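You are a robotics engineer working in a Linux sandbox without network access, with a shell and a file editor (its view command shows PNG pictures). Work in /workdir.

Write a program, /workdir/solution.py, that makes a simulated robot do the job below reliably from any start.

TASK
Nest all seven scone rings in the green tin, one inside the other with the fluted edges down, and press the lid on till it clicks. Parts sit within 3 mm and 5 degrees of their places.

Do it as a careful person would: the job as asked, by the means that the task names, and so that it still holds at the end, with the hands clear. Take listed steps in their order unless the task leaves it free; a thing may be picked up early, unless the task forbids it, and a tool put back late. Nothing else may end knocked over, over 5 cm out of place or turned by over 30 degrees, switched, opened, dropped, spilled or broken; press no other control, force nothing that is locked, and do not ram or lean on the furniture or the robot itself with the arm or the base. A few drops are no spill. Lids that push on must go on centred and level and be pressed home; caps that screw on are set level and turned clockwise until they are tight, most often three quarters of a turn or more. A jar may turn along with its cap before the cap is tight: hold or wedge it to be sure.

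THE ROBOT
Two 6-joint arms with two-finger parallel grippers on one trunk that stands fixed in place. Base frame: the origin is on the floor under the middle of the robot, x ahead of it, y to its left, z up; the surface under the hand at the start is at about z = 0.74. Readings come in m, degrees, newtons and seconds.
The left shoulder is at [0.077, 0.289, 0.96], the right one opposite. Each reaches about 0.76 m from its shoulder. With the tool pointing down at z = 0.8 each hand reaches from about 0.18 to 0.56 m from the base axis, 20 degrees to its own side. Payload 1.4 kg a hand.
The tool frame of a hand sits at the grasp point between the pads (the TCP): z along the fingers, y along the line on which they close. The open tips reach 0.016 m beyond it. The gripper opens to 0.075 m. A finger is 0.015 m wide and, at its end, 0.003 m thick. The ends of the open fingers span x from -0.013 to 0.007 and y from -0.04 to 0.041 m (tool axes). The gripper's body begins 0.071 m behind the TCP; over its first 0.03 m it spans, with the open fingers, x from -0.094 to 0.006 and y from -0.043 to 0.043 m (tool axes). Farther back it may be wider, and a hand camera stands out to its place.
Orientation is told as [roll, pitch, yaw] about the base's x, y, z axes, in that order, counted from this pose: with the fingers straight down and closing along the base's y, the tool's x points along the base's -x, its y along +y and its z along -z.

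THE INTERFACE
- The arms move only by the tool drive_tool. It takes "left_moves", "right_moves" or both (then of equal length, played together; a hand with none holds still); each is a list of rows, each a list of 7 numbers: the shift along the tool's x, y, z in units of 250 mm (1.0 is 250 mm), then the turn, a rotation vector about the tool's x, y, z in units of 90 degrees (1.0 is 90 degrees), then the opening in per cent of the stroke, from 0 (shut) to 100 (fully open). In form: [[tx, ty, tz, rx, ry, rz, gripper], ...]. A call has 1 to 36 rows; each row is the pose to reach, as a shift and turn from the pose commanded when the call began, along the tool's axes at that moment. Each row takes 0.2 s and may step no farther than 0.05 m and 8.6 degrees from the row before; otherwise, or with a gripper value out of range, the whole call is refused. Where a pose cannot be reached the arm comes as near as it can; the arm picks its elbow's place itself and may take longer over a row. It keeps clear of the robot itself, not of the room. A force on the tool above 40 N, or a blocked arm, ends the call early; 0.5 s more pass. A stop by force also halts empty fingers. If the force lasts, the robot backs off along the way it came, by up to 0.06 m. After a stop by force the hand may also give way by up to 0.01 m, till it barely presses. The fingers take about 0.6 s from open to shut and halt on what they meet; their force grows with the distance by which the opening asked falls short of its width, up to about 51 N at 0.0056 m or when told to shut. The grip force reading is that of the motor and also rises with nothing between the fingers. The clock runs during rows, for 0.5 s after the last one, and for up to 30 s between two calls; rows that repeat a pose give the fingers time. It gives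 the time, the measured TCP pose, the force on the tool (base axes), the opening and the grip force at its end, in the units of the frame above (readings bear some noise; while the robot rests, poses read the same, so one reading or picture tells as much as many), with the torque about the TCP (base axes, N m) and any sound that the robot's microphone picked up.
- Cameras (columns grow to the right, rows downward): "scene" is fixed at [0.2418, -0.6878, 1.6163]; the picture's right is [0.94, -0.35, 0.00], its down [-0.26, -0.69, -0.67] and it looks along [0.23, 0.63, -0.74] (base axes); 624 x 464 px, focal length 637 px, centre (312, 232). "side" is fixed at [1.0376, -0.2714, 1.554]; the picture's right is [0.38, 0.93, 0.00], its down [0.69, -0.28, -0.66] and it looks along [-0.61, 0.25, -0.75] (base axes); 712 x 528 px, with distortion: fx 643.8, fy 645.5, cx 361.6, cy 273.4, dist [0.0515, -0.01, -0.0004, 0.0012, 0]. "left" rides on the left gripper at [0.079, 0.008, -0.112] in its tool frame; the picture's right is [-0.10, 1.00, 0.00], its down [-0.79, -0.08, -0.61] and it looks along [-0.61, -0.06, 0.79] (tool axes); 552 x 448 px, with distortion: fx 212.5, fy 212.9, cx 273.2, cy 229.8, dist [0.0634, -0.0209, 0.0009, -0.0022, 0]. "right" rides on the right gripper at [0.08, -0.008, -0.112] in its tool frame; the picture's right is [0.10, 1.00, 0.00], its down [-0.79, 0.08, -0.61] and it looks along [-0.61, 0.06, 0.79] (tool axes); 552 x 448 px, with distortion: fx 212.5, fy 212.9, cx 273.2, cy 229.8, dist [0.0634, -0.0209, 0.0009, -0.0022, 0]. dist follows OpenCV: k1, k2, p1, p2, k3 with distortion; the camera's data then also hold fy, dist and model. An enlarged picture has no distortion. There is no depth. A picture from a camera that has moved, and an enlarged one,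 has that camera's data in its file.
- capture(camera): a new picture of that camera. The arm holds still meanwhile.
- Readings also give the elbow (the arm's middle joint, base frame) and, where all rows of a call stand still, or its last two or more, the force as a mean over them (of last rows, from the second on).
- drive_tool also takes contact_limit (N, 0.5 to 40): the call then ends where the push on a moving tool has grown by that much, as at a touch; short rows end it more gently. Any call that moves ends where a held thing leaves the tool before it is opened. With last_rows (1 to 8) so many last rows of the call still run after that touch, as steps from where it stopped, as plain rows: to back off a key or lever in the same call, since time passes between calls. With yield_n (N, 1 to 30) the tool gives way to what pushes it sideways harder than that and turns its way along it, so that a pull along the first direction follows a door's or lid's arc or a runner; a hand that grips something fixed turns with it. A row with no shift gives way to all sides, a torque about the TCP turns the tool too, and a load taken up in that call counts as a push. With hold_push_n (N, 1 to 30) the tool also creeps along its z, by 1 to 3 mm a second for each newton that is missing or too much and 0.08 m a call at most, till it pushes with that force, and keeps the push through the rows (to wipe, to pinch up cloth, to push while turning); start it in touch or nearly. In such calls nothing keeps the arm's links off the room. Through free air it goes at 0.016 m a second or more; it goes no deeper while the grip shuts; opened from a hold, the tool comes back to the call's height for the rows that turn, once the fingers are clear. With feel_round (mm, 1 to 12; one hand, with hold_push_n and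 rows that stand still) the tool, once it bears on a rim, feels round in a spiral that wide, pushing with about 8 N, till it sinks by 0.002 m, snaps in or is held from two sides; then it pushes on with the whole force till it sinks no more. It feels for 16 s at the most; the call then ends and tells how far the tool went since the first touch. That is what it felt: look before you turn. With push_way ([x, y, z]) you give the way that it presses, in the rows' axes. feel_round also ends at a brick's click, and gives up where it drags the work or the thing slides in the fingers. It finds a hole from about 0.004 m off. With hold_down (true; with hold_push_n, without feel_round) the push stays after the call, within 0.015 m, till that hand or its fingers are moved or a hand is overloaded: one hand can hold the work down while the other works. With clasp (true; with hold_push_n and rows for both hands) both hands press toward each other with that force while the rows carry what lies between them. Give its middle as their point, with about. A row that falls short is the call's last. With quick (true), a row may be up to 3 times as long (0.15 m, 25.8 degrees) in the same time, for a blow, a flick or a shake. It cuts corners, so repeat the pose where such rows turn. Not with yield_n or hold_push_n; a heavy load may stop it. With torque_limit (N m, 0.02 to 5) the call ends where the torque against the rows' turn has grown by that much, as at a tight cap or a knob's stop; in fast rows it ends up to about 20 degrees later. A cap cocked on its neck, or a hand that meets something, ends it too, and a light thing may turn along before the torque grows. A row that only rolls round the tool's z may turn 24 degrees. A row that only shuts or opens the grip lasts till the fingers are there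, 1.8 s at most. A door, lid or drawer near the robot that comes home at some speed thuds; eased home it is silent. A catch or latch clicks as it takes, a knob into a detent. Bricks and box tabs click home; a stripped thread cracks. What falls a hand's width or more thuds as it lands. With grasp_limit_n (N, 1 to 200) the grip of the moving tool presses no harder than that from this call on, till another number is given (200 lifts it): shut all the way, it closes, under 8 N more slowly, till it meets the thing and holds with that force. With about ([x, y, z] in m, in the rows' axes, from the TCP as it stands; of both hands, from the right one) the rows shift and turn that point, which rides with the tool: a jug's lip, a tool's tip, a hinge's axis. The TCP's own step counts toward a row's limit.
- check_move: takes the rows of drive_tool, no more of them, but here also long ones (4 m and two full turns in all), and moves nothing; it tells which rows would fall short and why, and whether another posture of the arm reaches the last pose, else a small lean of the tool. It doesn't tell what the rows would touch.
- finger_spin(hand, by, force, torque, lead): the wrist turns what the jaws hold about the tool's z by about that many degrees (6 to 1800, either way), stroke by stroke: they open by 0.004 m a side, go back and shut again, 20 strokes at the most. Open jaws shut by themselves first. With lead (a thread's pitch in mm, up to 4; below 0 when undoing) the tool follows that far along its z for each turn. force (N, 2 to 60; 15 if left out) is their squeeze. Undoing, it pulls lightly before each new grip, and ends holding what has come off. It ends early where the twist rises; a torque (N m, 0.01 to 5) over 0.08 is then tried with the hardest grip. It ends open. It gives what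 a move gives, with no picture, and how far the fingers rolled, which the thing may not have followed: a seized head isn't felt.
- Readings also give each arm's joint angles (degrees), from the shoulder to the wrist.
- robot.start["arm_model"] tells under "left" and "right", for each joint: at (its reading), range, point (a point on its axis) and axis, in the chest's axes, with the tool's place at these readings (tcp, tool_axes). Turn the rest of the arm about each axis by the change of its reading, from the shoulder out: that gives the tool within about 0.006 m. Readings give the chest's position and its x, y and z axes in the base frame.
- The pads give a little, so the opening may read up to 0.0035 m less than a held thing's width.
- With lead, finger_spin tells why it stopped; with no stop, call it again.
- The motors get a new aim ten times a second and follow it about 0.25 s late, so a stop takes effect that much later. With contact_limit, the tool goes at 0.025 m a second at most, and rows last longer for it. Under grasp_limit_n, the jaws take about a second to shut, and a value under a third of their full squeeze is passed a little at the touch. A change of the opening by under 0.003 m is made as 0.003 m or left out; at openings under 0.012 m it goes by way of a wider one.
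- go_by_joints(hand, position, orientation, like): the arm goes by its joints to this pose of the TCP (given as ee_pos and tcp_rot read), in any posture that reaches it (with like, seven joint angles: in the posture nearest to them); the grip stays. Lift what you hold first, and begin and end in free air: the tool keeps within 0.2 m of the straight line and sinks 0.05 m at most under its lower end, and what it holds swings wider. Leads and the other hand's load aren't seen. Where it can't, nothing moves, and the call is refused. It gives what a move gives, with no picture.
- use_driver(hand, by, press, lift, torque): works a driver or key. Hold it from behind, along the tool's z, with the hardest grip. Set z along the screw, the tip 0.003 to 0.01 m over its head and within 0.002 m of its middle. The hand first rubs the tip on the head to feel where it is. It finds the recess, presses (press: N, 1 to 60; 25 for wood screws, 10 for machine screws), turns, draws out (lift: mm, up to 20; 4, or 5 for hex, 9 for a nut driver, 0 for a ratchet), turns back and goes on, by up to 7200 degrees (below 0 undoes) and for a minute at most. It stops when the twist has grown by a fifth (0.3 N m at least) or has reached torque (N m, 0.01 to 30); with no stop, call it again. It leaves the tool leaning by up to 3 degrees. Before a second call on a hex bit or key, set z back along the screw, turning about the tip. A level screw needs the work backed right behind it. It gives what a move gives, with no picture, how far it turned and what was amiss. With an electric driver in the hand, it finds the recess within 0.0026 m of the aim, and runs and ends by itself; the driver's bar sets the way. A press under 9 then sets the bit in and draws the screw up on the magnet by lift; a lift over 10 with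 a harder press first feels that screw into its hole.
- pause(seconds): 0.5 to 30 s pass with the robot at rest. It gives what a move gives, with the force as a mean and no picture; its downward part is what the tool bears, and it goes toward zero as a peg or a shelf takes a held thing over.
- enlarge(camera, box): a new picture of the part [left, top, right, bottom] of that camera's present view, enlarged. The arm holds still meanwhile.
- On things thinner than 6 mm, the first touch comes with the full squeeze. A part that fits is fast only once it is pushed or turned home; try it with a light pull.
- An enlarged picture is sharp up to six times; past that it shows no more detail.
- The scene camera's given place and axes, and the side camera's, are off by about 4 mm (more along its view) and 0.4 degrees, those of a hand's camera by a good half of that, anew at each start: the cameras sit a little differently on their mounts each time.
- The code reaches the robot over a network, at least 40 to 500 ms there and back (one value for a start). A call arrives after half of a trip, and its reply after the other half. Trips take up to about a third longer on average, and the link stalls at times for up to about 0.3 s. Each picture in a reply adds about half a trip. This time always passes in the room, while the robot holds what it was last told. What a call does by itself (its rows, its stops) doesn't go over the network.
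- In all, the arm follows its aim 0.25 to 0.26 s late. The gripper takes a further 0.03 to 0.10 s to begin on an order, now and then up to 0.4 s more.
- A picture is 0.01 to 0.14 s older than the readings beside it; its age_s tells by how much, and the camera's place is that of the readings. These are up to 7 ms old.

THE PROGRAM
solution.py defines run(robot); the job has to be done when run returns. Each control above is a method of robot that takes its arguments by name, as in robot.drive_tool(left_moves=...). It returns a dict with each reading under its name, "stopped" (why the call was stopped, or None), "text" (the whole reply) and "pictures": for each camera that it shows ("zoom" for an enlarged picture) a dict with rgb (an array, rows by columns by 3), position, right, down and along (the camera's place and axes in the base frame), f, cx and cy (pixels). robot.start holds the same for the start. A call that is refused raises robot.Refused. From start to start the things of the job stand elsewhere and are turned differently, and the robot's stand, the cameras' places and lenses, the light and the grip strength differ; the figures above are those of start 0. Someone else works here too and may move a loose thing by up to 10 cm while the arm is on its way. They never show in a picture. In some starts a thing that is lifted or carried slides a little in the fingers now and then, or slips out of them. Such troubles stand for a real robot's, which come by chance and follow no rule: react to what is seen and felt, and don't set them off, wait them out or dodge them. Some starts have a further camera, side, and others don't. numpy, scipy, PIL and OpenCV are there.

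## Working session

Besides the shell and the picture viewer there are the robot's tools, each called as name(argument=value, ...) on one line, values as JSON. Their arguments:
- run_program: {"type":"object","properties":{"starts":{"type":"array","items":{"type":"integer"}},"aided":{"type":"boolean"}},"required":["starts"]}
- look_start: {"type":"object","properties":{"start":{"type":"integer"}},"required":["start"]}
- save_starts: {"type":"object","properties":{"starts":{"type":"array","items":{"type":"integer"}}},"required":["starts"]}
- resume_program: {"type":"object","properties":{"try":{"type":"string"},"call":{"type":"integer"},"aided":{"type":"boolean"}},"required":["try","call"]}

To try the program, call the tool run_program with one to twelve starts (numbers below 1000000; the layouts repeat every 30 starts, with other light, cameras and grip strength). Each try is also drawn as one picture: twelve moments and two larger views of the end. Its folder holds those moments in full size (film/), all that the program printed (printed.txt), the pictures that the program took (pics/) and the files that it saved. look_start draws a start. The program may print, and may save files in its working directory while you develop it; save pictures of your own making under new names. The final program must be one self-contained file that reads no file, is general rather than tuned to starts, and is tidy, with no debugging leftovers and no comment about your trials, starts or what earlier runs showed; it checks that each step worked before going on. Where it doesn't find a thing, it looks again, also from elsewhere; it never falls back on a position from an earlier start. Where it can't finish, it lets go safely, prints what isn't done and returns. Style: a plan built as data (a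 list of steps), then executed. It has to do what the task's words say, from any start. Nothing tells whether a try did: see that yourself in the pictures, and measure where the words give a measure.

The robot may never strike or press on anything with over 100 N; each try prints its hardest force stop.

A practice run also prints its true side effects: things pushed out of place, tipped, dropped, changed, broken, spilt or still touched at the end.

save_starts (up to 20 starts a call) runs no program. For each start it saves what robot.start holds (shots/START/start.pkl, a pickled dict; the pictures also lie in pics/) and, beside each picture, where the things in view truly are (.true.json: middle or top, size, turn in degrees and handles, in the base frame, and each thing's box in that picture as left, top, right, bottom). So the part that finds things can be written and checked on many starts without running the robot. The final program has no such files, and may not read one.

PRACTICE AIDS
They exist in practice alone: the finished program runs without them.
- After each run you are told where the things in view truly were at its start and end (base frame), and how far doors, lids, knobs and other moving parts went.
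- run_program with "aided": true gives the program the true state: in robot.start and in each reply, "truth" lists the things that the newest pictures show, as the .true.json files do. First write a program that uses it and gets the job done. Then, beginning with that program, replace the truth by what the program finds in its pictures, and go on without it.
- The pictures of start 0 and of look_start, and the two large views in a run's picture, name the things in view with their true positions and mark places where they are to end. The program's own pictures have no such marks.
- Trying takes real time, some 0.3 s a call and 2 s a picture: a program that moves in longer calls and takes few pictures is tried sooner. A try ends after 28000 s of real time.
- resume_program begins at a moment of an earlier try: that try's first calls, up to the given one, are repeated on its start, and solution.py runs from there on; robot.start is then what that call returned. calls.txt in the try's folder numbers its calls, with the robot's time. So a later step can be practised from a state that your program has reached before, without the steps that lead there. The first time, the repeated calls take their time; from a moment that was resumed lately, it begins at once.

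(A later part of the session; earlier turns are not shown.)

```bash
cd /workdir; cut -c1-200 runs/018_start58/trace.txt | head -120
```

```text
 29   sight glance 50 sup 0.65 d [-2.2 -8.9 -3.8] z -3.8 tilt [2.3 0.8] vs true [-6.7 -8.4]
 29   learn right [ 0.8 -0.5  0.1 -0.9  0.3  0.1]
 31   sight glance 30 sup 0.62 d [ 2.9 -5.1  5.9] z 5.9 tilt [0.9 1.2] vs true [-2.1 -5.6]
 31   learn right [ 1.2 -0.5  0.4 -1.3  0.5  0.1]
 33   sight glance 80 sup 0.59 d [ 2.2  0.5 -1. ] z -1.0 tilt [1.1 0.5] vs true [-2.8  0. ]
 33   learn right [ 1.2 -1.   1.1 -1.8  0.5 -0.3]
 35   sight glance 40 sup 0.62 d [-2.6 -6.8  5.9] z 5.9 tilt [0.8 1.5] vs true [-7.1 -8.3]
 35   learn right [ 1.2 -0.9  1.2 -1.9  0.4 -0.3]
 35 calibrated right [ 2.3 -1.9  2. ]
 37   sight glance 50 sup 0.65 d [1.9 3.7 0.6] z 0.6 tilt [0.8 0.7] vs true [-2.6  4.2]
 37   learn right [ 1.1 -1.1  1.5 -2.   0.3 -0.6]
 46   sight glance tin sup 0.44 d [10.1  8.7  0.7] z 0.7 tilt [-1.5 -0.2] vs true [6.1 6.2]
 46   learn left [ 1.  -0.3  0.3  1.4  0.3 -0.1]
 48   sight glance 30 sup 0.59 d [-4.3 -3.6  0.9] z 0.9 tilt [ 0.  -0.2] vs true [-9.3 -4.1]
 48   learn left [ 0.7 -0.2  0.2  1.4  0.6 -0.3]
 50   sight glance 40 sup 0.63 d [-5.7  1.8  5.4] z 5.4 tilt [1.7 0.5] vs true [-10.2   0.3]
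 50   learn left [ 0.9 -0.2  0.2  1.3  0.6 -0.5]
 52   sight glance 60 sup 0.65 d [1.3 2.7 1.6] z 1.6 tilt [ 0.2 -0.1] vs true [-3.2  0.2]
 52   learn left [ 1.  -0.2  0.3  1.3  0.7 -0.7]
 52 calibrated left [ 1.3 -1.6 -0.3]
 54   sight glance 80 sup 0.57 d [-3.2 -5.2  1.5] z 1.5 tilt [-0.4  0.1] vs true [-8.2 -5.7]
 54   learn left [ 0.8 -0.   0.1  1.4  0.7 -1.2]
 56   sight glance 30 sup 0.58 d [-0.9 -0.5 -0. ] z -0.0 tilt [-1.5  0.3] vs true [-5.9 -1. ]
 56   learn left [ 0.9  0.1 -0.1  1.5  0.8 -1.2]
 58   sight glance 90 sup 0.57 d [ 0.2 -1.9  1. ] z 1.0 tilt [-0.5 -0.2] vs true [-4.8 -1.9]
 58   learn left [ 0.8  0.2 -0.2  1.6  0.8 -1.4]
 60   sight glance 40 sup 0.63 d [-4.6  1.7  5.3] z 5.3 tilt [1.7 0.7] vs true [-9.1  0.2]
 60   learn left [ 0.8  0.2 -0.2  1.6  0.8 -1.5]
 62   sight glance 70 sup 0.61 d [0.1 2.  0.7] z 0.7 tilt [ 0.2 -0.3] vs true [-4.9  0.5]
 62   learn left [ 0.9  0.1 -0.2  1.6  0.8 -1.4]
 64   sight glance tin sup 0.53 d [-1.1  5.2  0.5] z 0.5 tilt [ 0.3 -0.6] vs true [-5.1  2.7]
 64   learn left [ 0.8  0.1 -0.1  1.6  0.6 -1.6]
 66   sight glance 60 sup 0.65 d [-1.1  3.3  2.4] z 2.4 tilt [1. 0.] vs true [-5.6  0.8]
 66   learn left [ 0.8  0.1 -0.1  1.6  0.6 -1.7]
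 68   sight glance lid sup 0.45 d [2.7 5.9 2.8] z 2.8 tilt [-0.2 -0.6] vs true [-1.3  1.9]
 68   learn left [ 0.7  0.1 -0.1  1.6  0.4 -1.6]
 70   sight measure 90 sup 0.56 d [-0.7 -2.8  1.3] z 1.3 tilt [-0.3  0.2] vs true [-5.4 -4.4]
 72   sight measure 90 sup 0.57 d [-0.7  0.1  0.4] z 1.1 tilt [-0.3  0.4] vs true [-5.6 -4.6]
 74   sight measure 90 sup 0.57 d [-1.4  0.4  0.5] z 1.0 tilt [-0.1  0.4] vs true [-6.2 -4.4]
 76   sight measure 90 sup 0.56 d [-1.1  1.8  0.9] z 1.1 tilt [0.1 0.4] vs true [-6.4 -3.1]
 78   sight measure 90 sup 0.56 d [-1.4  1.   1.2] z 1.3 tilt [0.  0.5] vs true [-6.5 -2.9]
 81   sight note_hold 90 sup 0.51 d [-1.9  1.4  2.6] z 54.6 tilt [0.9 1.4] vs true [-7.2 -2.8]
 81 picked 90 left lean 14 gap 0.9 grip_height 22.1 sup 0.51 tilt [0.  1.2]
 83   sight view_tin tin sup 0.54 d [ 0.2 -1.  -0.3] z -0.3 tilt [ 0.  -0.3] vs true [-4.8  1.2]
 83   tin sup 0.54 z -0.3 tilt [ 0.1 -0.3] foot [-2.  -0.2 60.4] err [ 0.1 -0.   0.4] tilt [0.5 0.2]/1
 85   tin sup 0.55 z -0.7 tilt [ 0.1 -0.4] foot [ 1.1  1.8 53.3] err [-0.9 -0.1  0.3] tilt [ 0.  -0.1]/0
 87   tin sup 0.59 z -0.1 tilt [-0.  -0.5] foot [-0.6  0.7 42.8] err [-0.6 -0.2 -0.2] tilt [ 0.  -0.1]/0
 89   tin sup 0.59 z -0.2 tilt [-0.1 -0.5] foot [ 0.5 -0.4 34.7] err [-0.5 -0.3  0.7] tilt [ 0.  -0.1]/0
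 91   tin sup 0.59 z -0.6 tilt [ 0.1 -0.5] foot [ 1.1  0.6 27. ] err [-0.9  0.7  1. ] tilt [-0.1 -0.1]/0
 93   tin sup 0.58 z -0.4 tilt [ 0.2 -0.4] foot [ 0.5 -0.5 19.8] err [-0.6  0.7 -0.2] tilt [ 0.  -0.1]/0
 96   tin sup 0.57 z -0.2 tilt [ 0.2 -0.5] 90:[ 0.5 -0.7]/[ 1. -1.](0.50)
 99   sight measure 80 sup 0.56 d [-1.   0.3  1.4] z 1.4 tilt [-0.1  0. ] vs true [-8.4 -4. ]
101   sight measure 80 sup 0.57 d [-0.3 -0.5  0.7] z 1.3 tilt [-0.3  0.5] vs true [-8.3 -5.1]
103   sight measure 80 sup 0.57 d [-1.4  1.5  0.8] z 1.0 tilt [-0.1  0.4] vs true [-8.7 -4.4]
105   sight measure 80 sup 0.55 d [-1.4  0.3  1. ] z 0.9 tilt [0.2 0.9] vs true [-9.2 -4.9]
107   sight measure 80 sup 0.55 d [-1.1  0.8  1.1] z 1.1 tilt [0.2 0.9] vs true [-9.2 -4.9]
110   sight note_hold 80 sup 0.50 d [-1.2  0.3  1.7] z 49.8 tilt [1.6 2.1] vs true [-9.3 -4.6]
110 picked 80 left lean 12 gap 1.8 grip_height 23.0 sup 0.50 tilt [0.7 1. ]
112   sight view_tin tin sup 0.49 d [-0.   0.1 -0.6] z -0.6 tilt [ 0.2 -0.2] vs true [-5.1  1.1]
112   tin sup 0.49 z -0.4 tilt [ 0.2 -0.5] foot [ 1.2  2.2 64.6] err [-0.8  0.4  0.6] tilt [0.2 0.2]/1
114   tin sup 0.55 z -0.3 tilt [-0.1 -0.7] foot [-1.9 -1.5 48.7] err [-0.9 -0.2 -0.3] tilt [0.  0.1]/1
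116   tin sup 0.56 z -0.1 tilt [-0.3 -0.2] foot [ 0.  -0.7 38.7] err [-0.9  0.4 -0.3] tilt [-0.1  0.1]/1
118   tin sup 0.57 z 0.1 tilt [-0.3 -0.5] foot [ 0.5 -0.4 29.6] err [-0.5 -0.2 -0.3] tilt [-0.1  0.1]/1
120   tin sup 0.57 z -0.3 tilt [ 0.1 -0.5] foot [ 0.7 -0.4 22.4] err [-0.4 -0.2 -0.6] tilt [-0.2 -0. ]/1
122   tin sup 0.59 z -0.3 tilt [ 0.2 -0.5] foot [ 1.1  0.2 15.1] err [-1.   0.4  0.1] tilt [-0.1  0.1]/1
124   tin sup 0.59 z -0.2 tilt [ 0.2 -0.5] foot [-0.5 -1.  14. ] err [-0.5  0.2 -0. ] tilt [0.1 0.2]/1
126   tin sup 0.59 z -0.1 tilt [ 0.2 -0.5] foot [-0.6 -0.9 14. ] err [-0.6  0.3 -0. ] tilt [0.1 0.2]/1
129   tin sup 0.58 z -0.1 tilt [ 0.2 -0.6] 90:[-0.6  1.4]/[-1.  2.](0.71) 80:[-0.3 -1. ]/[ 0. -1.](0.45)
132   sight measure 70 sup 0.59 d [-0.7 -2.8 -0. ] z -0.0 tilt [ 0.4 -0.3] vs true [-4.8 -2.6]
134   sight measure 70 sup 0.60 d [-0.8 -0.2  0.5] z -0.1 tilt [-0.3  0. ] vs true [-4.9 -2.8]
136   sight measure 70 sup 0.59 d [-1.2  0.2  0.8] z 0.2 tilt [-0.   0.3] vs true [-5.4 -2.7]
138   sight measure 70 sup 0.58 d [-2.2  0.2  1.2] z 0.5 tilt [0.4 0.5] vs true [-6.5 -2.5]
140   sight measure 70 sup 0.58 d [-1.8  0.3  1.5] z 0.8 tilt [0.5 0.4] vs true [-6.5 -2.3]
143   sight note_hold 70 sup 0.52 d [-2.6  1.2  4.3] z 54.3 tilt [1.7 1. ] vs true [-8.3 -1. ]
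143 picked 70 left lean 12 gap 1.8 grip_height 23.1 sup 0.50 tilt [0.2 1.2]
145   sight view_tin tin sup 0.52 d [ 0.4 -0.  -0.2] z -0.2 tilt [ 0.2 -0.3] vs true [-5.1  1.7]
145   tin sup 0.52 z 0.1 tilt [ 0.2 -0.6] foot [-1.   0.8 61.7] err [ 1.  -0.9 -0.3] tilt [0.3 0.3]/1
147   tin sup 0.56 z -0.3 tilt [ 0.2 -0.7] foot [-0.2  1.  50. ] err [-0.3 -0.8 -0.9] tilt [-0.2 -0.1]/1
149   tin sup 0.56 z -0.5 tilt [ 0.2 -0.6] foot [ 1.  -1.  45.8] err [-0.1 -0.7 -0.2] tilt [-0.1  0.1]/1
151   tin sup 0.56 z -0.2 tilt [ 0.  -0.5] foot [ 0.3 -1.4 38.3] err [ 0.2 -0.2 -0.7] tilt [-0.1  0.1]/1
153   tin sup 0.56 z -0.3 tilt [ 0.1 -0.5] foot [ 0.3 -1.3 38.3] err [ 0.3 -0.1 -0.7] tilt [-0.1  0.1]/1
155   tin sup 0.57 z -0.3 tilt [ 0.  -0.5] foot [ 0.7 -0.7 31. ] err [-0.4 -0.5 -1. ] tilt [-0.2  0. ]/1
157   tin sup 0.58 z -0.4 tilt [ 0.  -0.5] foot [ 0.2  0.4 22.2] err [ 0.2 -0.4 -0.7] tilt [-0.1  0.1]/1
159   tin sup 0.58 z -0.3 tilt [ 0.2 -0.5] foot [ 1.   0.9 14.5] err [-0.1  0.1 -0.5] tilt [-0.2  0. ]/1
161   tin sup 0.58 z -0.3 tilt [ 0.2 -0.5] foot [-0.5 -0.  14.2] err [0.4 0.2 0.2] tilt [-0.1  0.1]/1
164   tin sup 0.57 z -0.1 tilt [ 0.2 -0.6] 90:[-0.7  1.7]/[-1.  2.](0.76) 80:[-0.8 -0.5]/[-1.  0.](0.73) 70:[-0.9  0.1]/[-1.  0.](0.50)
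167   sight measure 60 sup 0.62 d [-0.4 -2.5  0.4] z 0.4 tilt [ 0.1 -0.2] vs true [-4.1 -1.5]
169   sight measure 60 sup 0.59 d [-1.2 -0.4  1.1] z 0.8 tilt [ 0.4 -0.3] vs true [-4.7 -1.8]
171   sight measure 60 sup 0.58 d [-1.4  0.   0.8] z 0.6 tilt [ 0.3 -0.3] vs true [-4.9 -1.6]
173   sight measure 60 sup 0.56 d [-0.1  0.4 -0.2] z -0.4 tilt [-0.3 -0.3] vs true [-4.  -0.9]
175   sight measure 60 sup 0.56 d [-1.6  1.   0.6] z 0.2 tilt [-0.  -0.3] vs true [-5.2 -0.1]
177   sight measure 60 sup 0.56 d [-1.2 -0.1  0.4] z 0.3 tilt [ 0.1 -0.2] vs true [-5.7 -0.2]
180   sight note_hold 60 sup 0.43 d [-2.1  0.3  1.9] z 54.5 tilt [ 1.2 -0.1] vs true [-7.   0.2]
180 picked 60 left lean 12 gap 58.2 grip_height 23.7 sup 0.42 tilt [ 0.2 -0.5]
182   sight view_tin tin sup 0.51 d [ 0.3 -1.1 -0.4] z -0.4 tilt [ 0.2 -0.3] vs true [-5.1  0.3]
182   tin sup 0.51 z -0.0 tilt [ 0.2 -0.5] foot [-1.1  2.7 60.9] err [-0.1 -0.1 -0.1] tilt [0.2 0.1]/1
184   tin sup 0.53 z -0.2 tilt [ 0.1 -0.5] foot [ 0.2 -0.9 48.9] err [ 0.1  0.3 -0.1] tilt [-0.1  0.1]/1
186   tin sup 0.54 z -0.2 tilt [ 0.1 -0.3] foot [ 0.4 -1.7 38.4] err [ 0.3 -0.5 -0.6] tilt [-0.1  0.1]/1
188   tin sup 0.54 z -0.4 tilt [ 0.1 -0.3] foot [ 0.6 -1.8 38.6] err [ 0.5 -0.7 -0.4] tilt [-0.1  0.1]/1
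190   tin sup 0.54 z -0.0 tilt [ 0.1 -0.3] foot [-0.6  1.1 38.4] err [ 0.3  0.2 -0.6] tilt [-0.  0.]/1
192   tin sup 0.55 z -0.1 tilt [ 0.1 -0.3] foot [ 0.   1.4 31.8] err [-0.   0.5 -0.2] tilt [-0.1 -0. ]/1
194   tin sup 0.56 z -0.4 tilt [ 0.2 -0.2] foot [-0.4  0.9 20.8] err [ 0.5 -0.  -0.2] tilt [-0.  0.]/1
196   tin sup 0.55 z -0.1 tilt [ 0.2 -0.3] foot [-0.4 -0.8 14.2] err [-0.5  0.4 -0.8] tilt [-0.1  0.1]/1
198   tin sup 0.55 z -0.0 tilt [ 0.3 -0.3] foot [-0.4 -0.6 14.3] err [-0.5  0.5 -0.7] tilt [-0.1  0.1]/1
201   tin sup 0.56 z -0.2 tilt [ 0.2 -0.4] 90:[-0.9  1.7]/[-1.  2.](0.74) 80:[-0.9 -0.4]/[-1.  0.](0.74) 70:[-0.9  0.1]/[-1.  0.](0.76) 60:[-0.8 -0.9]/[ 0. -1.](0.51)
204   sight measure 50 sup 0.61 d [ -7.4 -10.    3.5] z 3.5 tilt [-0.2  0.6] vs true [-9.4 -6. ]
206   sight measure 50 sup 0.60 d [-1.2 -0.2  0.4] z 2.8 tilt [-0.5  0.9] vs true [-9.7 -7.2]
208   sight measure 50 sup 0.58 d [-0.2  0.9  0.5] z 2.4 tilt [-0.8  0.9] vs true [-9.  -7.1]
210   sight measure 50 sup 0.57 d [ 1.   0.8 -0. ] z 1.9 tilt [-1.   0.9] vs true [-7.6 -6.9]
212   sight measure 50 sup 0.54 d [-0.8  1.9  1.1] z 3.2 tilt [-0.7  0.5] vs true [-8.7 -5. ]
214   sight measure 50 sup 0.55 d [-1.1  1.4  0.9] z 3.4 tilt [-0.8  0.4] vs true [-8.8 -4.4]
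216   sight measure 50 sup 0.55 d [-1.1  0.5  1. ] z 3.7 tilt [-0.8  0.5] vs true [-8.8 -4.7]
218   sight measure 50 sup 0.56 d [-0.9  0.5  0.7] z 3.7 tilt [-0.6  0.6] vs true [-9.  -4.9]
221   sight note_hold 50 sup 0.56 d [-5.2  3.8  1.6] z 65.1 tilt [-0.2  0.7] vs true [-12.4  -3.3]
221 picked 50 left lean 26 gap 48.3 grip_height 24.1 sup 0.55 tilt [-0.8  1.3]
223   sight view_tin tin sup 0.52 d [0.6 0.6 0.1] z 0.1 tilt [ 0.1 -0.2] vs true [-4.9  1.4]
223   tin sup 0.52 z 0.4 tilt [ 0.1 -0.2] foot [-0.6 -0.8 57.9] err [-1.6 -0.7  0.9] tilt [0.2 0.3]/2
225   tin sup 0.54 z -0.2 tilt [ 0.  -0.3] foot [-0.   1.2 50.5] err [-2.  -0.6  1.5] tilt [-0.   0.2]/3
227   tin sup 0.55 z -0.1 tilt [-0.1 -0.2] foot [-1.3  0.1 45.5] err [-2.3 -0.8  1.5] tilt [-0.   0.2]/3
229   tin sup 0.54 z 0.0 tilt [-0.1 -0.2] foot [ 0.6 -1.2 39. ] err [-2.4 -1.1  1. ] tilt [-0.1  0.2]/3
```

View /workdir/runs/018_start58/film.png

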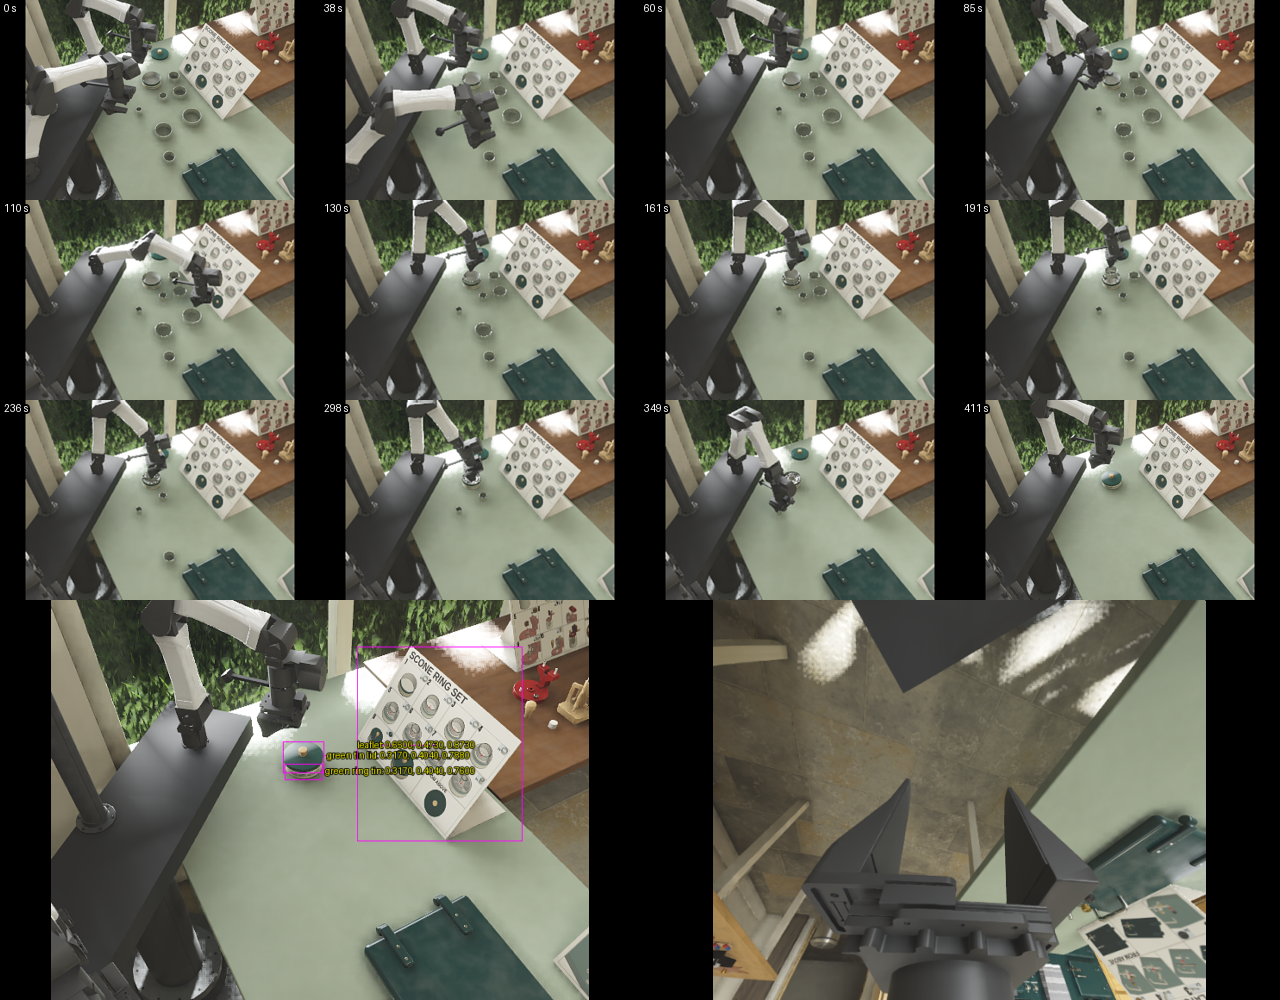

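```bash
cd /workdir && ls -l --time-style=full-iso runs/018_start58/ | cut -c30-; ls -l --time-style=full-iso solution.py | cut -c30-; cut -c1-230 runs/018_start58/trace.txt | tail -n +121 | grep -v "sight measure [34]"
```

```text
370 1970-01-01 00:00:00.000000000 +0000 calls.txt
096 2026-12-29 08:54:54.906451760 +0000 film
137 1970-01-01 00:00:00.000000000 +0000 film.png
707 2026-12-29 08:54:22.502453215 +0000 log.pkl
288 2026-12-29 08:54:19.665900646 +0000 pics
 70 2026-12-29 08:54:22.490453216 +0000 printed.txt
054 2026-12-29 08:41:42.180559376 +0000 solution.py
611 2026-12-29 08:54:22.504904428 +0000 trace.txt
4 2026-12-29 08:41:20.949148881 +0000 solution.py
231   tin sup 0.55 z 0.1 tilt [-0.1 -0.2] foot [-0.3 -1.7 38.4] err [-2.3 -0.5  1.4] tilt [0.  0.3]/2
233   tin sup 0.55 z 0.1 tilt [-0.1 -0.2] foot [-0.3 -1.4 38.2] err [-2.3 -0.2  1.2] tilt [0.  0.3]/2
235   tin sup 0.54 z -0.1 tilt [ 0.1 -0.2] foot [ 6.1  0.5 36. ] err [-2.3 -0.5  1. ] tilt [-1.1 -0.1]/4
237   tin sup 0.56 z -0.1 tilt [ 0.  -0.2] foot [ 1.4 -1.  28.2] err [-2.  -0.9  2.2] tilt [-1.4  0.1]/7
239   tin sup 0.57 z -0.2 tilt [ 0.1 -0.2] foot [-7.4  0.3 16.2] err [-3.1 -0.7  1.2] tilt [1. 0.]/5
241   tin sup 0.56 z 0.1 tilt [ 0.1 -0.2] foot [-1.9 -1.1 19.1] err [-2.6 -1.   1.1] tilt [1.3 0.1]/5
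243   tin sup 0.56 z -0.1 tilt [ 0.1 -0.1] foot [-0.8  0.4 16.4] err [-2.8 -1.6  1.4] tilt [ 0.2 -0.1]/6
245   tin sup 0.57 z -0.2 tilt [ 0.  -0.1] foot [-0.   0.6 14.6] err [-3.  -1.4  1.6] tilt [ 0.2 -0.2]/6
247   tin sup 0.56 z -0.2 tilt [ 0.  -0.1] foot [-0.1  0.6 14.6] err [-3.1 -1.4  1.6] tilt [ 0.2 -0.1]/6
250   tin sup 0.54 z 0.8 tilt [ 0.2 -0.1] 90:[-0.4  1.3]/[0. 2.](0.70) 80:[ 0.5 -0.2]/[3. 1.](0.44) 70:[0.7 0.4]/[2. 1.](0.77) 60:[0.1 0.7]/[1. 1.](0.74) 50:[2.3 1.5]/[4. 2.](0.49)
264   sight note_hold 40 sup 0.42 d [-3.7  1.   2.6] z 56.3 tilt [ 1.3 -0.4] vs true [-9.6 -0.8]
264 picked 40 left lean 12 gap 38.7 grip_height 23.5 sup 0.42 tilt [0.3 0.2]
266   sight view_tin tin sup 0.51 d [ 0.   0.3 -0.3] z -0.3 tilt [ 0.1 -0.3] vs true [-5.3  1.2]
266   tin sup 0.51 z 0.2 tilt [ 0.5 -0.2] foot [-0.1 -0.8 59.9] err [-0.1 -0.7 -0.1] tilt [0.4 0.1]/0
268   tin sup 0.53 z 0.0 tilt [ 0.5 -0.2] foot [ 2.5  1.  49.1] err [ 0.3 -0.9  0.2] tilt [-0.1  0. ]/0
270   tin sup 0.54 z -0.3 tilt [ 0.4 -0.2] foot [-0.2  0.1 39.1] err [-0.4 -0.8  0.1] tilt [-0.2 -0. ]/0
272   tin sup 0.54 z -0.0 tilt [ 0.4 -0.2] foot [-0.2  0.2 38.2] err [-0.3 -0.8  0.2] tilt [-0.1  0. ]/0
274   tin sup 0.54 z -0.1 tilt [ 0.5 -0.2] foot [ 0.2  0.3 38. ] err [-0.  -0.7  0. ] tilt [-0.1  0. ]/0
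276   tin sup 0.54 z -0.2 tilt [ 0.4 -0.1] foot [ 2.4  2.1 31.4] err [-0.8  0.1 -0.6] tilt [-0.2 -0. ]/0
278   tin sup 0.55 z -0.1 tilt [ 0.4 -0.1] foot [ 0.7  1.2 29.6] err [-0.5  0.2 -0.4] tilt [-0.1  0. ]/0
280   tin sup 0.55 z -0.3 tilt [ 0.4 -0.1] foot [ 0.9  1.1 21.3] err [-0.2  0.1  0.3] tilt [-0.1  0. ]/0
282   tin sup 0.55 z -0.1 tilt [ 0.3 -0.3] foot [ 1.  1. 15.] err [-0.1  0.1  0. ] tilt [-0.2 -0. ]/0
285   tin sup 0.55 z 0.4 tilt [ 0.3 -0.5] 90:[-0.1  1.4]/[0. 2.](0.69) 80:[2.4 0.4]/[3. 1.](0.66) 70:[1.1 0.5]/[2. 1.](0.74) 60:[0.6 1. ]/[1. 1.](0.74) 50:[2.8 1.5]/[4. 2.](0.68) 40:[0.4 1.1]/[1. 1.](0.52)
299   sight note_hold 30 sup 0.41 d [-4.   2.7  3.6] z 57.8 tilt [ 1.1 -0.9] vs true [-12.    0.5]
299 picked 30 left lean 12 gap 28.8 grip_height 23.1 sup 0.38 tilt [ 1.1 -0.3]
301   sight view_tin tin sup 0.51 d [-0.2  0.8 -0.4] z -0.4 tilt [ 0.2 -0.2] vs true [-5.4  1. ]
301   tin sup 0.51 z -0.1 tilt [ 0.3 -0.3] foot [ 1.3 -2.2 61.3] err [ 0.1 -0.2 -0.7] tilt [-0.5 -0.2]/1
303   tin sup 0.54 z -0.3 tilt [ 0.2 -0.3] foot [ 0.4  1.3 47.4] err [ 0.2 -0.6 -0.6] tilt [-0.2 -0.1]/1
305   tin sup 0.55 z -0.2 tilt [ 0.2 -0.3] foot [ 0.2  1.2 38.9] err [ 0.  -0.7 -1.1] tilt [-0.2 -0.1]/1
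307   tin sup 0.55 z -0.3 tilt [ 0.3 -0.2] foot [-0.2  0.7 30.6] err [-0.3 -0.2 -0.4] tilt [-0.2 -0.1]/1
309   tin sup 0.56 z -0.1 tilt [ 0.2 -0.2] foot [ 0.9  1.6 20.7] err [-0.3 -0.4 -0.3] tilt [-0.2 -0.1]/1
311   tin sup 0.56 z -0.1 tilt [ 0.2 -0.2] foot [-0.1  0.3 15.6] err [-0.3 -0.7 -0.4] tilt [-0.2 -0.2]/1
314   tin sup 0.56 z 0.3 tilt [ 0.1 -0.4] 90:[0.  1.4]/[0. 2.](0.70) 80:[2.8 0.5]/[3. 1.](0.68) 70:[1.3 0.6]/[2. 1.](0.75) 60:[0.7 1.1]/[1. 1.](0.73) 50:[3.  1.6]/[4. 2.](0.67) 40:[0.6 1. ]/[1. 1.](0.74) 30:[0.3 0.4]/[1. 1.](0.59)
317   sight measure lid sup 0.47 d [-2.   1.7  2.2] z 2.2 tilt [ 0.1 -0.5] vs true [-4.1  3. ]
319   sight measure lid sup 0.49 d [-0.3 -0.4 -0. ] z 2.2 tilt [ 0.  -0.6] vs true [-4.4  2.7]
321   sight measure lid sup 0.49 d [-0.2  0.2 -0. ] z 2.2 tilt [ 0.1 -0.6] vs true [-4.6  2.8]
323   sight measure lid sup 0.50 d [ 0.  -0.1  0.2] z 2.4 tilt [ 0.  -0.6] vs true [-4.5  2.8]
325   sight measure lid sup 0.49 d [ 0.2 -0.5 -0.1] z 2.3 tilt [ 0.1 -0.6] vs true [-4.4  2.3]
328   sight note_hold lid sup 0.54 d [-0.2 -0.3  0.3] z 51.2 tilt [0.7 0.2] vs true [-2.3  1.5]
328 picked lid left lean 20 gap 22.5 grip_height 16.7 sup 0.54 tilt [0.7 0.3]
330   sight view_tin tin sup 0.50 d [ 0.8 -0.1 -0.2] z -0.2 tilt [ 0.3 -0.1] vs true [-4.7  0.3]
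330   tin sup 0.50 z 0.2 tilt [ 0.3 -0.2] foot [ 0.8  1.  87.5] err [-0.3  0.1  0. ] tilt [ 0. -0.]/0
332   tin sup 0.54 z -0.3 tilt [ 0.1 -0.4] foot [-1.3 -1.2 67.7] err [-0.3 -0.1  0.2] tilt [0.2 0.1]/0
334   tin sup 0.56 z 0.5 tilt [ 0.1 -0.3] foot [ 0.2 -0.5 49.2] err [-0.8 -0.4 -0.3] tilt [0.2 0.1]/0
336   tin sup 0.57 z 0.5 tilt [ 0.  -0.3] foot [ 0.1 -0.3 42.9] err [ 0.2 -0.1 -0.6] tilt [0.2 0.1]/0
350 !! All seven rings are nested in the tin and the lid has clicked on.
```

```bash
cd /workdir; ls; wc -l src/*; cat mk.sh; cat src/10_geo.py src/20_vision.py
```

```text
dev
mk.sh
pics
runs
shots
solution.py
src
start0
tmp
  100 src/10_geo.py
  235 src/20_vision.py
  116 src/25_parts.py
  180 src/30_arm.py
  179 src/40_bench.py
  163 src/50_hands.py
  105 src/60_job.py
   36 src/90_run.py
 1114 total
#!/bin/sh
# mk.sh [extra files]: builds solution.py from src (plus dev wrappers)
cd /workdir && cat src/*.py "$@" | python -c "
import sys,re
s=sys.stdin.read()
s=re.sub(r'\n+(# -{10,})',r'\n\n\n\1',s)
open('solution.py','w').write(s.rstrip()+'\n')" && python -m py_compile solution.py && rm -rf __pycache__
"""Nests seven scone rings in their tin, the largest first, and presses the lid on.

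Lengths are in metres and angles in radians unless a name says otherwise. A pose is a 4 x 4 matrix in the base frame.
"""
import itertools
from dataclasses import dataclass

import cv2
import numpy as np
from scipy import ndimage

MM = 0.001
DEG = np.pi / 180
UP = np.array([0.0, 0.0, 1.0])
TABLE = 0.74

# The fingers, in tool axes: where they end, their edge that faces the camera, and how they grow from the tip up.
TIP_Z = 16 * MM
FINGER_FRONT = 6.5 * MM
FINGERTIP = np.array([FINGER_FRONT, 0, TIP_Z])
FINGER_HEIGHTS = np.array([0.0, 26.7, 72.0]) * MM
FINGER_THICKNESS = np.array([2.95, 7.65, 27.0]) * MM
FINGER_BACK = np.array([-6.6, -28.1, -72.0]) * MM
STROKE = 75 * MM


# ------------------------------------------------------------------------------------------------------- geometry

def turn(vector):
    return cv2.Rodrigues(np.array(vector, float))[0]


def turn_vector(rotation):
    return cv2.Rodrigues(np.ascontiguousarray(rotation))[0].ravel()


def frame(position, rotation=np.eye(3)):
    pose = np.eye(4)
    pose[:3, :3], pose[:3, 3] = rotation, position
    return pose


def moved(pose, shift, vector=(0, 0, 0)):
    """The pose shifted, and turned about its own origin, both along the base axes."""
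    return frame(pose[:3, 3] + shift, turn(vector) @ pose[:3, :3])


def difference(goal, pose):
    """The shift and the turn that take the pose to the goal."""
    return np.r_[goal[:3, 3] - pose[:3, 3], turn_vector(goal[:3, :3] @ pose[:3, :3].T)]


def apply(pose, points):
    return points @ pose[:3, :3].T + pose[:3, 3]


def inverse(pose):
    return frame(-pose[:3, :3].T @ pose[:3, 3], pose[:3, :3].T)


def tool_axes(yaw, pitch=0.0, roll=0.0):
    return turn([0, 0, yaw]) @ turn([0, pitch, 0]) @ turn([roll, 0, 0]) @ np.diag([-1.0, 1.0, -1.0])


def bearing(vector):
    return np.arctan2(vector[1], vector[0])


def toward(angle):
    return np.array([np.cos(angle), np.sin(angle)])


def length(vector):
    return np.linalg.norm(vector, axis=-1)


def unit(vector):
    return vector / (length(vector)[..., None] + 1e-12)


def arc(radius, z, start, end, count=96):
    """Points on a level arc, as dense as `count` points round a whole circle."""
    angles = np.linspace(start, end, max(round((end - start) * count / (2 * np.pi)), 4), endpoint=False)
    return np.c_[radius * toward(angles).T, np.full(len(angles), z)]


def circle(radius, z=0.0, count=96):
    return arc(radius, z, 0, 2 * np.pi, count)


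def finger_section(height):
    """A finger's thickness and the x of its far edge at this height over its tip."""
    return np.interp(height, FINGER_HEIGHTS, FINGER_THICKNESS), np.interp(height, FINGER_HEIGHTS, FINGER_BACK)


def finger_corners(gap, side, heights):
    return np.array([[x, side * (gap / 2 + y), TIP_Z - height] for height in heights
                     for thickness, back in [finger_section(height)] for x in (FINGER_FRONT, back) for y in (0, thickness)])


# --------------------------------------------------------------------------------------------------------- vision

RIM = 1 * MM
PROFILE_STEP = 0.25 * MM


def soft(value, half):
    return value / (np.abs(value) + half)


def edge_response(kind, slope):
    """How much an outline of this kind shows. slope(d) gives brightness and greenness steps d further out."""
    if kind == "ring":
        inner, outer = (soft(side * (slope(-side * RIM) + slope(-side * RIM / 2))[..., 0], 0.3) for side in (1, -1))
        return (np.maximum(inner, -0.3 * inner) + np.maximum(outer, -0.3 * outer)) / 2
    here = slope(0)
    bright, green = soft(here[..., 0], 0.25), soft(here[..., 1], 0.1)
    if kind == "tin":
        return 0.7 * np.maximum(green, 0) + 0.3 * np.abs(bright)
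    if kind == "lid":
        return 0.5 * np.maximum(-green, 0) + 0.5 * np.maximum(bright, -0.4 * bright)
    return 0.6 * np.maximum(bright, -0.4 * bright) + 0.4 * np.maximum(green, 0)


def camera_pose(picture):
    u, _, vt = np.linalg.svd(np.c_[picture["right"], picture["down"], picture["along"]])
    return frame(picture["position"], u @ vt)


class View:
    """A picture with its camera's pose; a hand's picture also has the tool's pose at that moment."""

    def __init__(self, picture, pose=None, tool=None):
        self.picture, self.tool = picture, tool
        self.pose = camera_pose(picture) if pose is None else pose
        logs = np.log(picture["rgb"].astype(np.float32) + 20)
        self.layers = np.dstack([logs.mean(2), logs[..., 1] - logs[..., 0], logs[..., 1] - logs[..., 2]])
        self.clear = np.zeros(logs.shape[:2], np.uint8)
        self.clear[3:-3, 3:-3] = 1

    def depth(self, points):
        return np.maximum((points - self.pose[:3, 3]) @ self.pose[:3, 2], 2 * MM)

    def project(self, points):
        picture = self.picture
        x, y = np.moveaxis((points - self.pose[:3, 3]) @ self.pose[:3, :2], -1, 0) / self.depth(points)
        if "dist" in picture:
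            k1, k2, p1, p2, _ = picture["dist"]
            r = np.minimum(x * x + y * y, 3.0)
            k = 1 + k1 * r + k2 * r * r
            x, y = x * k + 2 * p1 * x * y + p2 * (r + 2 * x * x), y * k + p1 * (r + 2 * y * y) + 2 * p2 * x * y
        return np.stack([picture["cx"] + picture["f"] * x, picture["cy"] + picture.get("fy", picture["f"]) * y], -1) - 0.5

    def sample(self, pixels):
        return cv2.remap(self.layers, pixels.astype(np.float32), None, cv2.INTER_LINEAR, borderMode=cv2.BORDER_REPLICATE)

    def shows(self, pixels):
        return cv2.remap(self.clear, np.atleast_2d(pixels)[None].astype(np.float32) if pixels.ndim == 2
                         else pixels.astype(np.float32), None, cv2.INTER_NEAREST).reshape(pixels.shape[:-1]) > 0

    def cover(self, corners, margin=1.2 * MM):
        """Marks what the convex body with these corners hides."""
        hull = cv2.convexHull(np.clip(self.project(corners), -3e4, 3e4).round().astype(np.int32))
        width = 1 + 2 * round(margin * self.picture["f"] / self.depth(corners).max())
        cv2.fillConvexPoly(self.clear, hull, 0)
        cv2.polylines(self.clear, [hull], True, 0, width)

    def cover_gripper(self, gap):
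        for side, heights in itertools.product((1, -1), (FINGER_HEIGHTS[:2], FINGER_HEIGHTS[1:])):
            self.cover(apply(self.tool, finger_corners(gap, side, heights)))
        reach = 36 * MM + gap / 2
        self.cover(apply(self.tool, np.array(list(itertools.product((-0.094, 0.008), (-reach, reach), (-0.056, -0.15))))))

    def across(self, kind, points, reach):
        """The response along the normals of an outline, whose points run anticlockwise as the camera sees them."""
        pixels = self.project(points)
        along = unit(np.gradient(pixels, axis=0))
        outward = np.c_[-along[:, 1], along[:, 0]]
        scale = self.picture["f"] / self.depth(points)
        steps = round((reach + 3 * MM) / PROFILE_STEP)
        offsets = np.arange(-steps, steps + 1) * PROFILE_STEP
        rays = pixels[:, None] + outward[:, None] * np.outer(scale, offsets)[..., None]
        profiles = sum(self.sample(rays + k * along[:, None]) for k in (-1.5, 0, 1.5)) / 3
        blur = max(1.2, 0.6 / np.median(scale) / PROFILE_STEP)
        slopes = ndimage.gaussian_filter1d(profiles, blur, axis=1, order=1, mode="nearest") * blur * 2.5
        response = edge_response(kind, lambda d: np.roll(slopes, -round(d / PROFILE_STEP), axis=1))
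        return pixels, outward / scale[:, None], offsets, response

    def responses(self, kind, points):
        """The responses right on an outline, at those of its points that are in view."""
        pixels, _, offsets, response = self.across(kind, points, 0)
        return response[:, np.abs(offsets) < 0.4 * MM].max(1)[self.shows(pixels)]

    def fit(self, kinds, outlines, spreads, windows):
        """The x that lays outlines(x) on the picture's edges, given how far each of its numbers may be from zero."""
        x, prior = np.zeros(len(spreads)), np.diag(1 / np.square(spreads))
        for window in np.array(windows) * MM:
            varied = [outlines(x + 1e-5 * axis) for axis in np.eye(len(x))]
            rows, misses, weights = [], [], []
            for index, (kind, points) in enumerate(zip(kinds, outlines(x))):
                pixels, normals, offsets, response = self.across(kind, points, window)
                best = (response * np.exp(-0.5 * (offsets / window) ** 2) * (np.abs(offsets) < 1.3 * window)).argmax(1)
                before, peak, after = (response[np.arange(len(best)), np.clip(best + k, 0, len(offsets) - 1)] for k in (-1, 0, 1))
                fraction = np.clip(0.5 * (before - after) / np.minimum(before - 2 * peak + after, -1e-6), -1, 1)
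                others = self.project(np.array([other[index] for other in varied]))
                rows.append(np.sum((others - pixels) * normals, -1).T / 1e-5)
                misses.append(offsets[best] + fraction * PROFILE_STEP)
                weights.append(self.shows(pixels) * np.clip((peak - 0.08) / 0.4, 0, 1))
            rows, misses, weights = np.vstack(rows), np.concatenate(misses), np.concatenate(weights)
            step = np.zeros(len(x))
            for scale in (1.0, 0.6, 0.4, 0.3, 0.3):
                trust = weights / (1 + ((misses - rows @ step) / (scale * window)) ** 2) ** 2 / (0.5 * MM) ** 2
                step = np.linalg.solve(rows.T @ (rows * trust[:, None]) + prior, rows.T @ (trust * misses) - prior @ x)
            x += step
        return x

    def fit_bead(self, outline, spreads):
        """Like fit, from close by and finer: centres outline(x) between the two edges of a ring's rolled rim."""
        x, prior = np.zeros(len(spreads)), np.diag(1 / np.square(spreads))
        offsets = np.arange(-30, 31) * RIM / 10
        for first in range(3):
            points = outline(x)
            pixels = self.project(points)
            along = unit(np.gradient(pixels, axis=0))
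            outward = np.c_[-along[:, 1], along[:, 0]]

            def shift(others):
                return np.sum((self.project(others) - pixels) * outward, -1) / 1e-5

            scale = np.abs(shift(points + 1e-5 * unit(np.cross(points - self.pose[:3, 3], np.gradient(points, axis=0)))))
            rows = np.array([shift(outline(x + 1e-5 * axis)) / scale for axis in np.eye(len(x))]).T
            rays = pixels[:, None] + outward[:, None] * np.outer(scale, offsets)[..., None]
            profiles = sum(self.sample(rays + k * along[:, None]) for k in range(-2, 3)) / 5
            blur = 1.2 / np.median(scale) / (RIM / 10)
            slopes = ndimage.gaussian_filter1d(profiles, blur, axis=1, order=1, mode="nearest") * blur * 2.5
            edges = soft(length(slopes * [1, 1.4, 1.4]), 0.02)
            seen, step = self.shows(pixels), np.zeros(len(x))
            likelihood = np.exp(4 * sum(ndimage.shift(edges, (0, side * 9.5), order=1, mode="nearest") for side in (1, -1)))
            for width in np.repeat((0.5, 0.4, 0.3, 0.2, 0.15)[first:], 4) * MM:
                weights = likelihood * np.exp(-0.5 * ((offsets - (rows @ step)[:, None]) / width) ** 2) + 1e-30
                misses, trust = weights @ offsets / weights.sum(1), seen / (0.25 * MM) ** 2
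                step = np.linalg.solve(rows.T @ (rows * trust[:, None]) + prior, rows.T @ (trust * misses) - prior @ x)
            x += step
        return x

    def flatten(self, plane, half, cell):
        """The picture as seen square on to a plane, around that plane's origin, and where it is in view."""
        axis = np.arange(-round(half / cell), round(half / cell) + 1) * cell
        points = apply(plane, np.dstack([*np.meshgrid(axis, axis), np.zeros((len(axis),) * 2)]))
        pixels = self.project(points)
        return self.sample(pixels), self.shows(pixels) & (self.depth(points) > 0.05), axis

    def circles(self, kind, radii, plane, half, cell=0.5 * MM, count=3):
        """For each radius the likeliest circles of this kind in a plane: lists of (score, centre)."""
        pad = int((max(radii) + 2 * RIM) / cell) + 2
        layers, seen, axis = self.flatten(plane, half + pad * cell, cell)
        blur = max(0.8, 0.6 * self.depth(plane[:3, 3]) / self.picture["f"] / cell)
        dx, dy = (ndimage.gaussian_filter(layers[..., :2], (blur, blur, 0), order=order) * blur * 2.5
                  for order in ((0, 1, 0), (1, 0, 0)))

        def shifted(image, offset):
            matrix = np.float32([[1, 0, offset[0] / cell], [0, 1, offset[1] / cell]])
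            return cv2.warpAffine(image, matrix, image.shape[1::-1], flags=cv2.INTER_LINEAR | cv2.WARP_INVERSE_MAP)

        size = len(axis) - 2 * pad
        sums, counts = np.zeros((2, len(radii), size, size), np.float32)
        for angle in np.arange(48) * np.pi / 24:
            c, s = toward(angle).astype(np.float32)
            slope = dx * c + dy * s
            response = edge_response(kind, lambda d: shifted(slope, d * toward(angle)) if d else slope)
            response = (response - 0.6 * np.abs(soft(dy[..., 0] * c - dx[..., 0] * s, 0.25))) * seen
            for index, radius in enumerate(radii):
                i, j = np.round(pad + radius * toward(angle) / cell).astype(int)
                sums[index] += response[j:j + size, i:i + size]
                counts[index] += seen[j:j + size, i:i + size]
        found = []
        for scores in sums / np.sqrt(48 * np.maximum(counts, 24)):
            rows, columns = np.nonzero(scores == cv2.dilate(scores, np.ones((9, 9), np.uint8)))
            best = np.argsort(-scores[rows, columns])[:count]
            found.append([(float(scores[r, c]), apply(plane, np.array([axis[c + pad], axis[r + pad], 0])))
                          for r, c in zip(rows[best], columns[best])])
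        return found


def distinct(candidates, apart=0.01):
    """Of (score, point) pairs, the best ones that lie apart, the very best first."""
    kept = []
    for score, point in sorted(candidates, key=lambda candidate: -candidate[0]):
        if all(length(point - other) > apart for _, other in kept):
            kept.append((score, point))
    return kept


def finger_outlines(gap):
    """The edges of the open fingers that stand out against the table, in tool axes."""
    outlines = []
    for side in (1, -1):
        def point(height, back, outer):
            thickness, far = finger_section(height)
            return np.array([far if back else FINGER_FRONT, side * (gap / 2 + (thickness if outer else 0.025 * height)), TIP_Z - height])
        tip = np.linspace(point(0, False, True), point(0, False, False), 9)[3:7]
        edges = [np.linspace(point(56 * MM, False, True), point(30 * MM, False, True), 12),
                 np.linspace(point(24 * MM, False, True), point(2 * MM, False, True), 14), tip,
                 np.linspace(point(0, False, False), point(0, True, False), 8)[1:-1],
                 np.linspace(point(3 * MM, True, False), point(26 * MM, True, False), 12)]
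        outlines += [edge[::side] for edge in edges]
    return outlines




def enlarged(robot, camera, whole, points):
    """An enlarged picture that holds these points, which the view `whole` of that camera locates."""
    size = np.array(whole.clear.shape[::-1])
    pixels = np.clip(whole.project(points), 0, size)
    half = size * np.clip(np.max(np.ptp(pixels, axis=0) / size), 1 / 5, 1) / 2
    middle = np.clip((pixels.min(0) + pixels.max(0)) / 2, half, size - half)
    box = np.r_[middle - half, middle + half].round().astype(int).tolist()
    return robot.enlarge(camera=camera, box=box)["pictures"]["zoom"]


def mosaic(robot, camera, split):
    """A sharp picture of all that a camera sees, pieced together from enlarged ones."""
    whole = robot.start["pictures"][camera]
    size = np.array(whole["rgb"].shape[1::-1])
    picture = {key: split * whole[key] for key in ("f", "cx", "cy")}
    picture["rgb"] = np.zeros((*split * size[::-1], 3), np.uint8)
    for corner in np.array(list(itertools.product(range(split), repeat=2))):
        box = np.clip([corner * size // split - 4, (corner + 1) * size // split + 4], 0, size)
        tile = robot.enlarge(camera=camera, box=box.ravel().tolist())["pictures"]["zoom"]
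        scale = picture["f"] / tile["f"]
        shift = [picture[key] - scale * tile[key] + (scale - 1) / 2 for key in ("cx", "cy")]
        cv2.warpAffine(tile["rgb"], np.c_[np.eye(2) * scale, shift], (split * size).tolist(), picture["rgb"],
                       borderMode=cv2.BORDER_TRANSPARENT)
    return {**tile, **picture}
```

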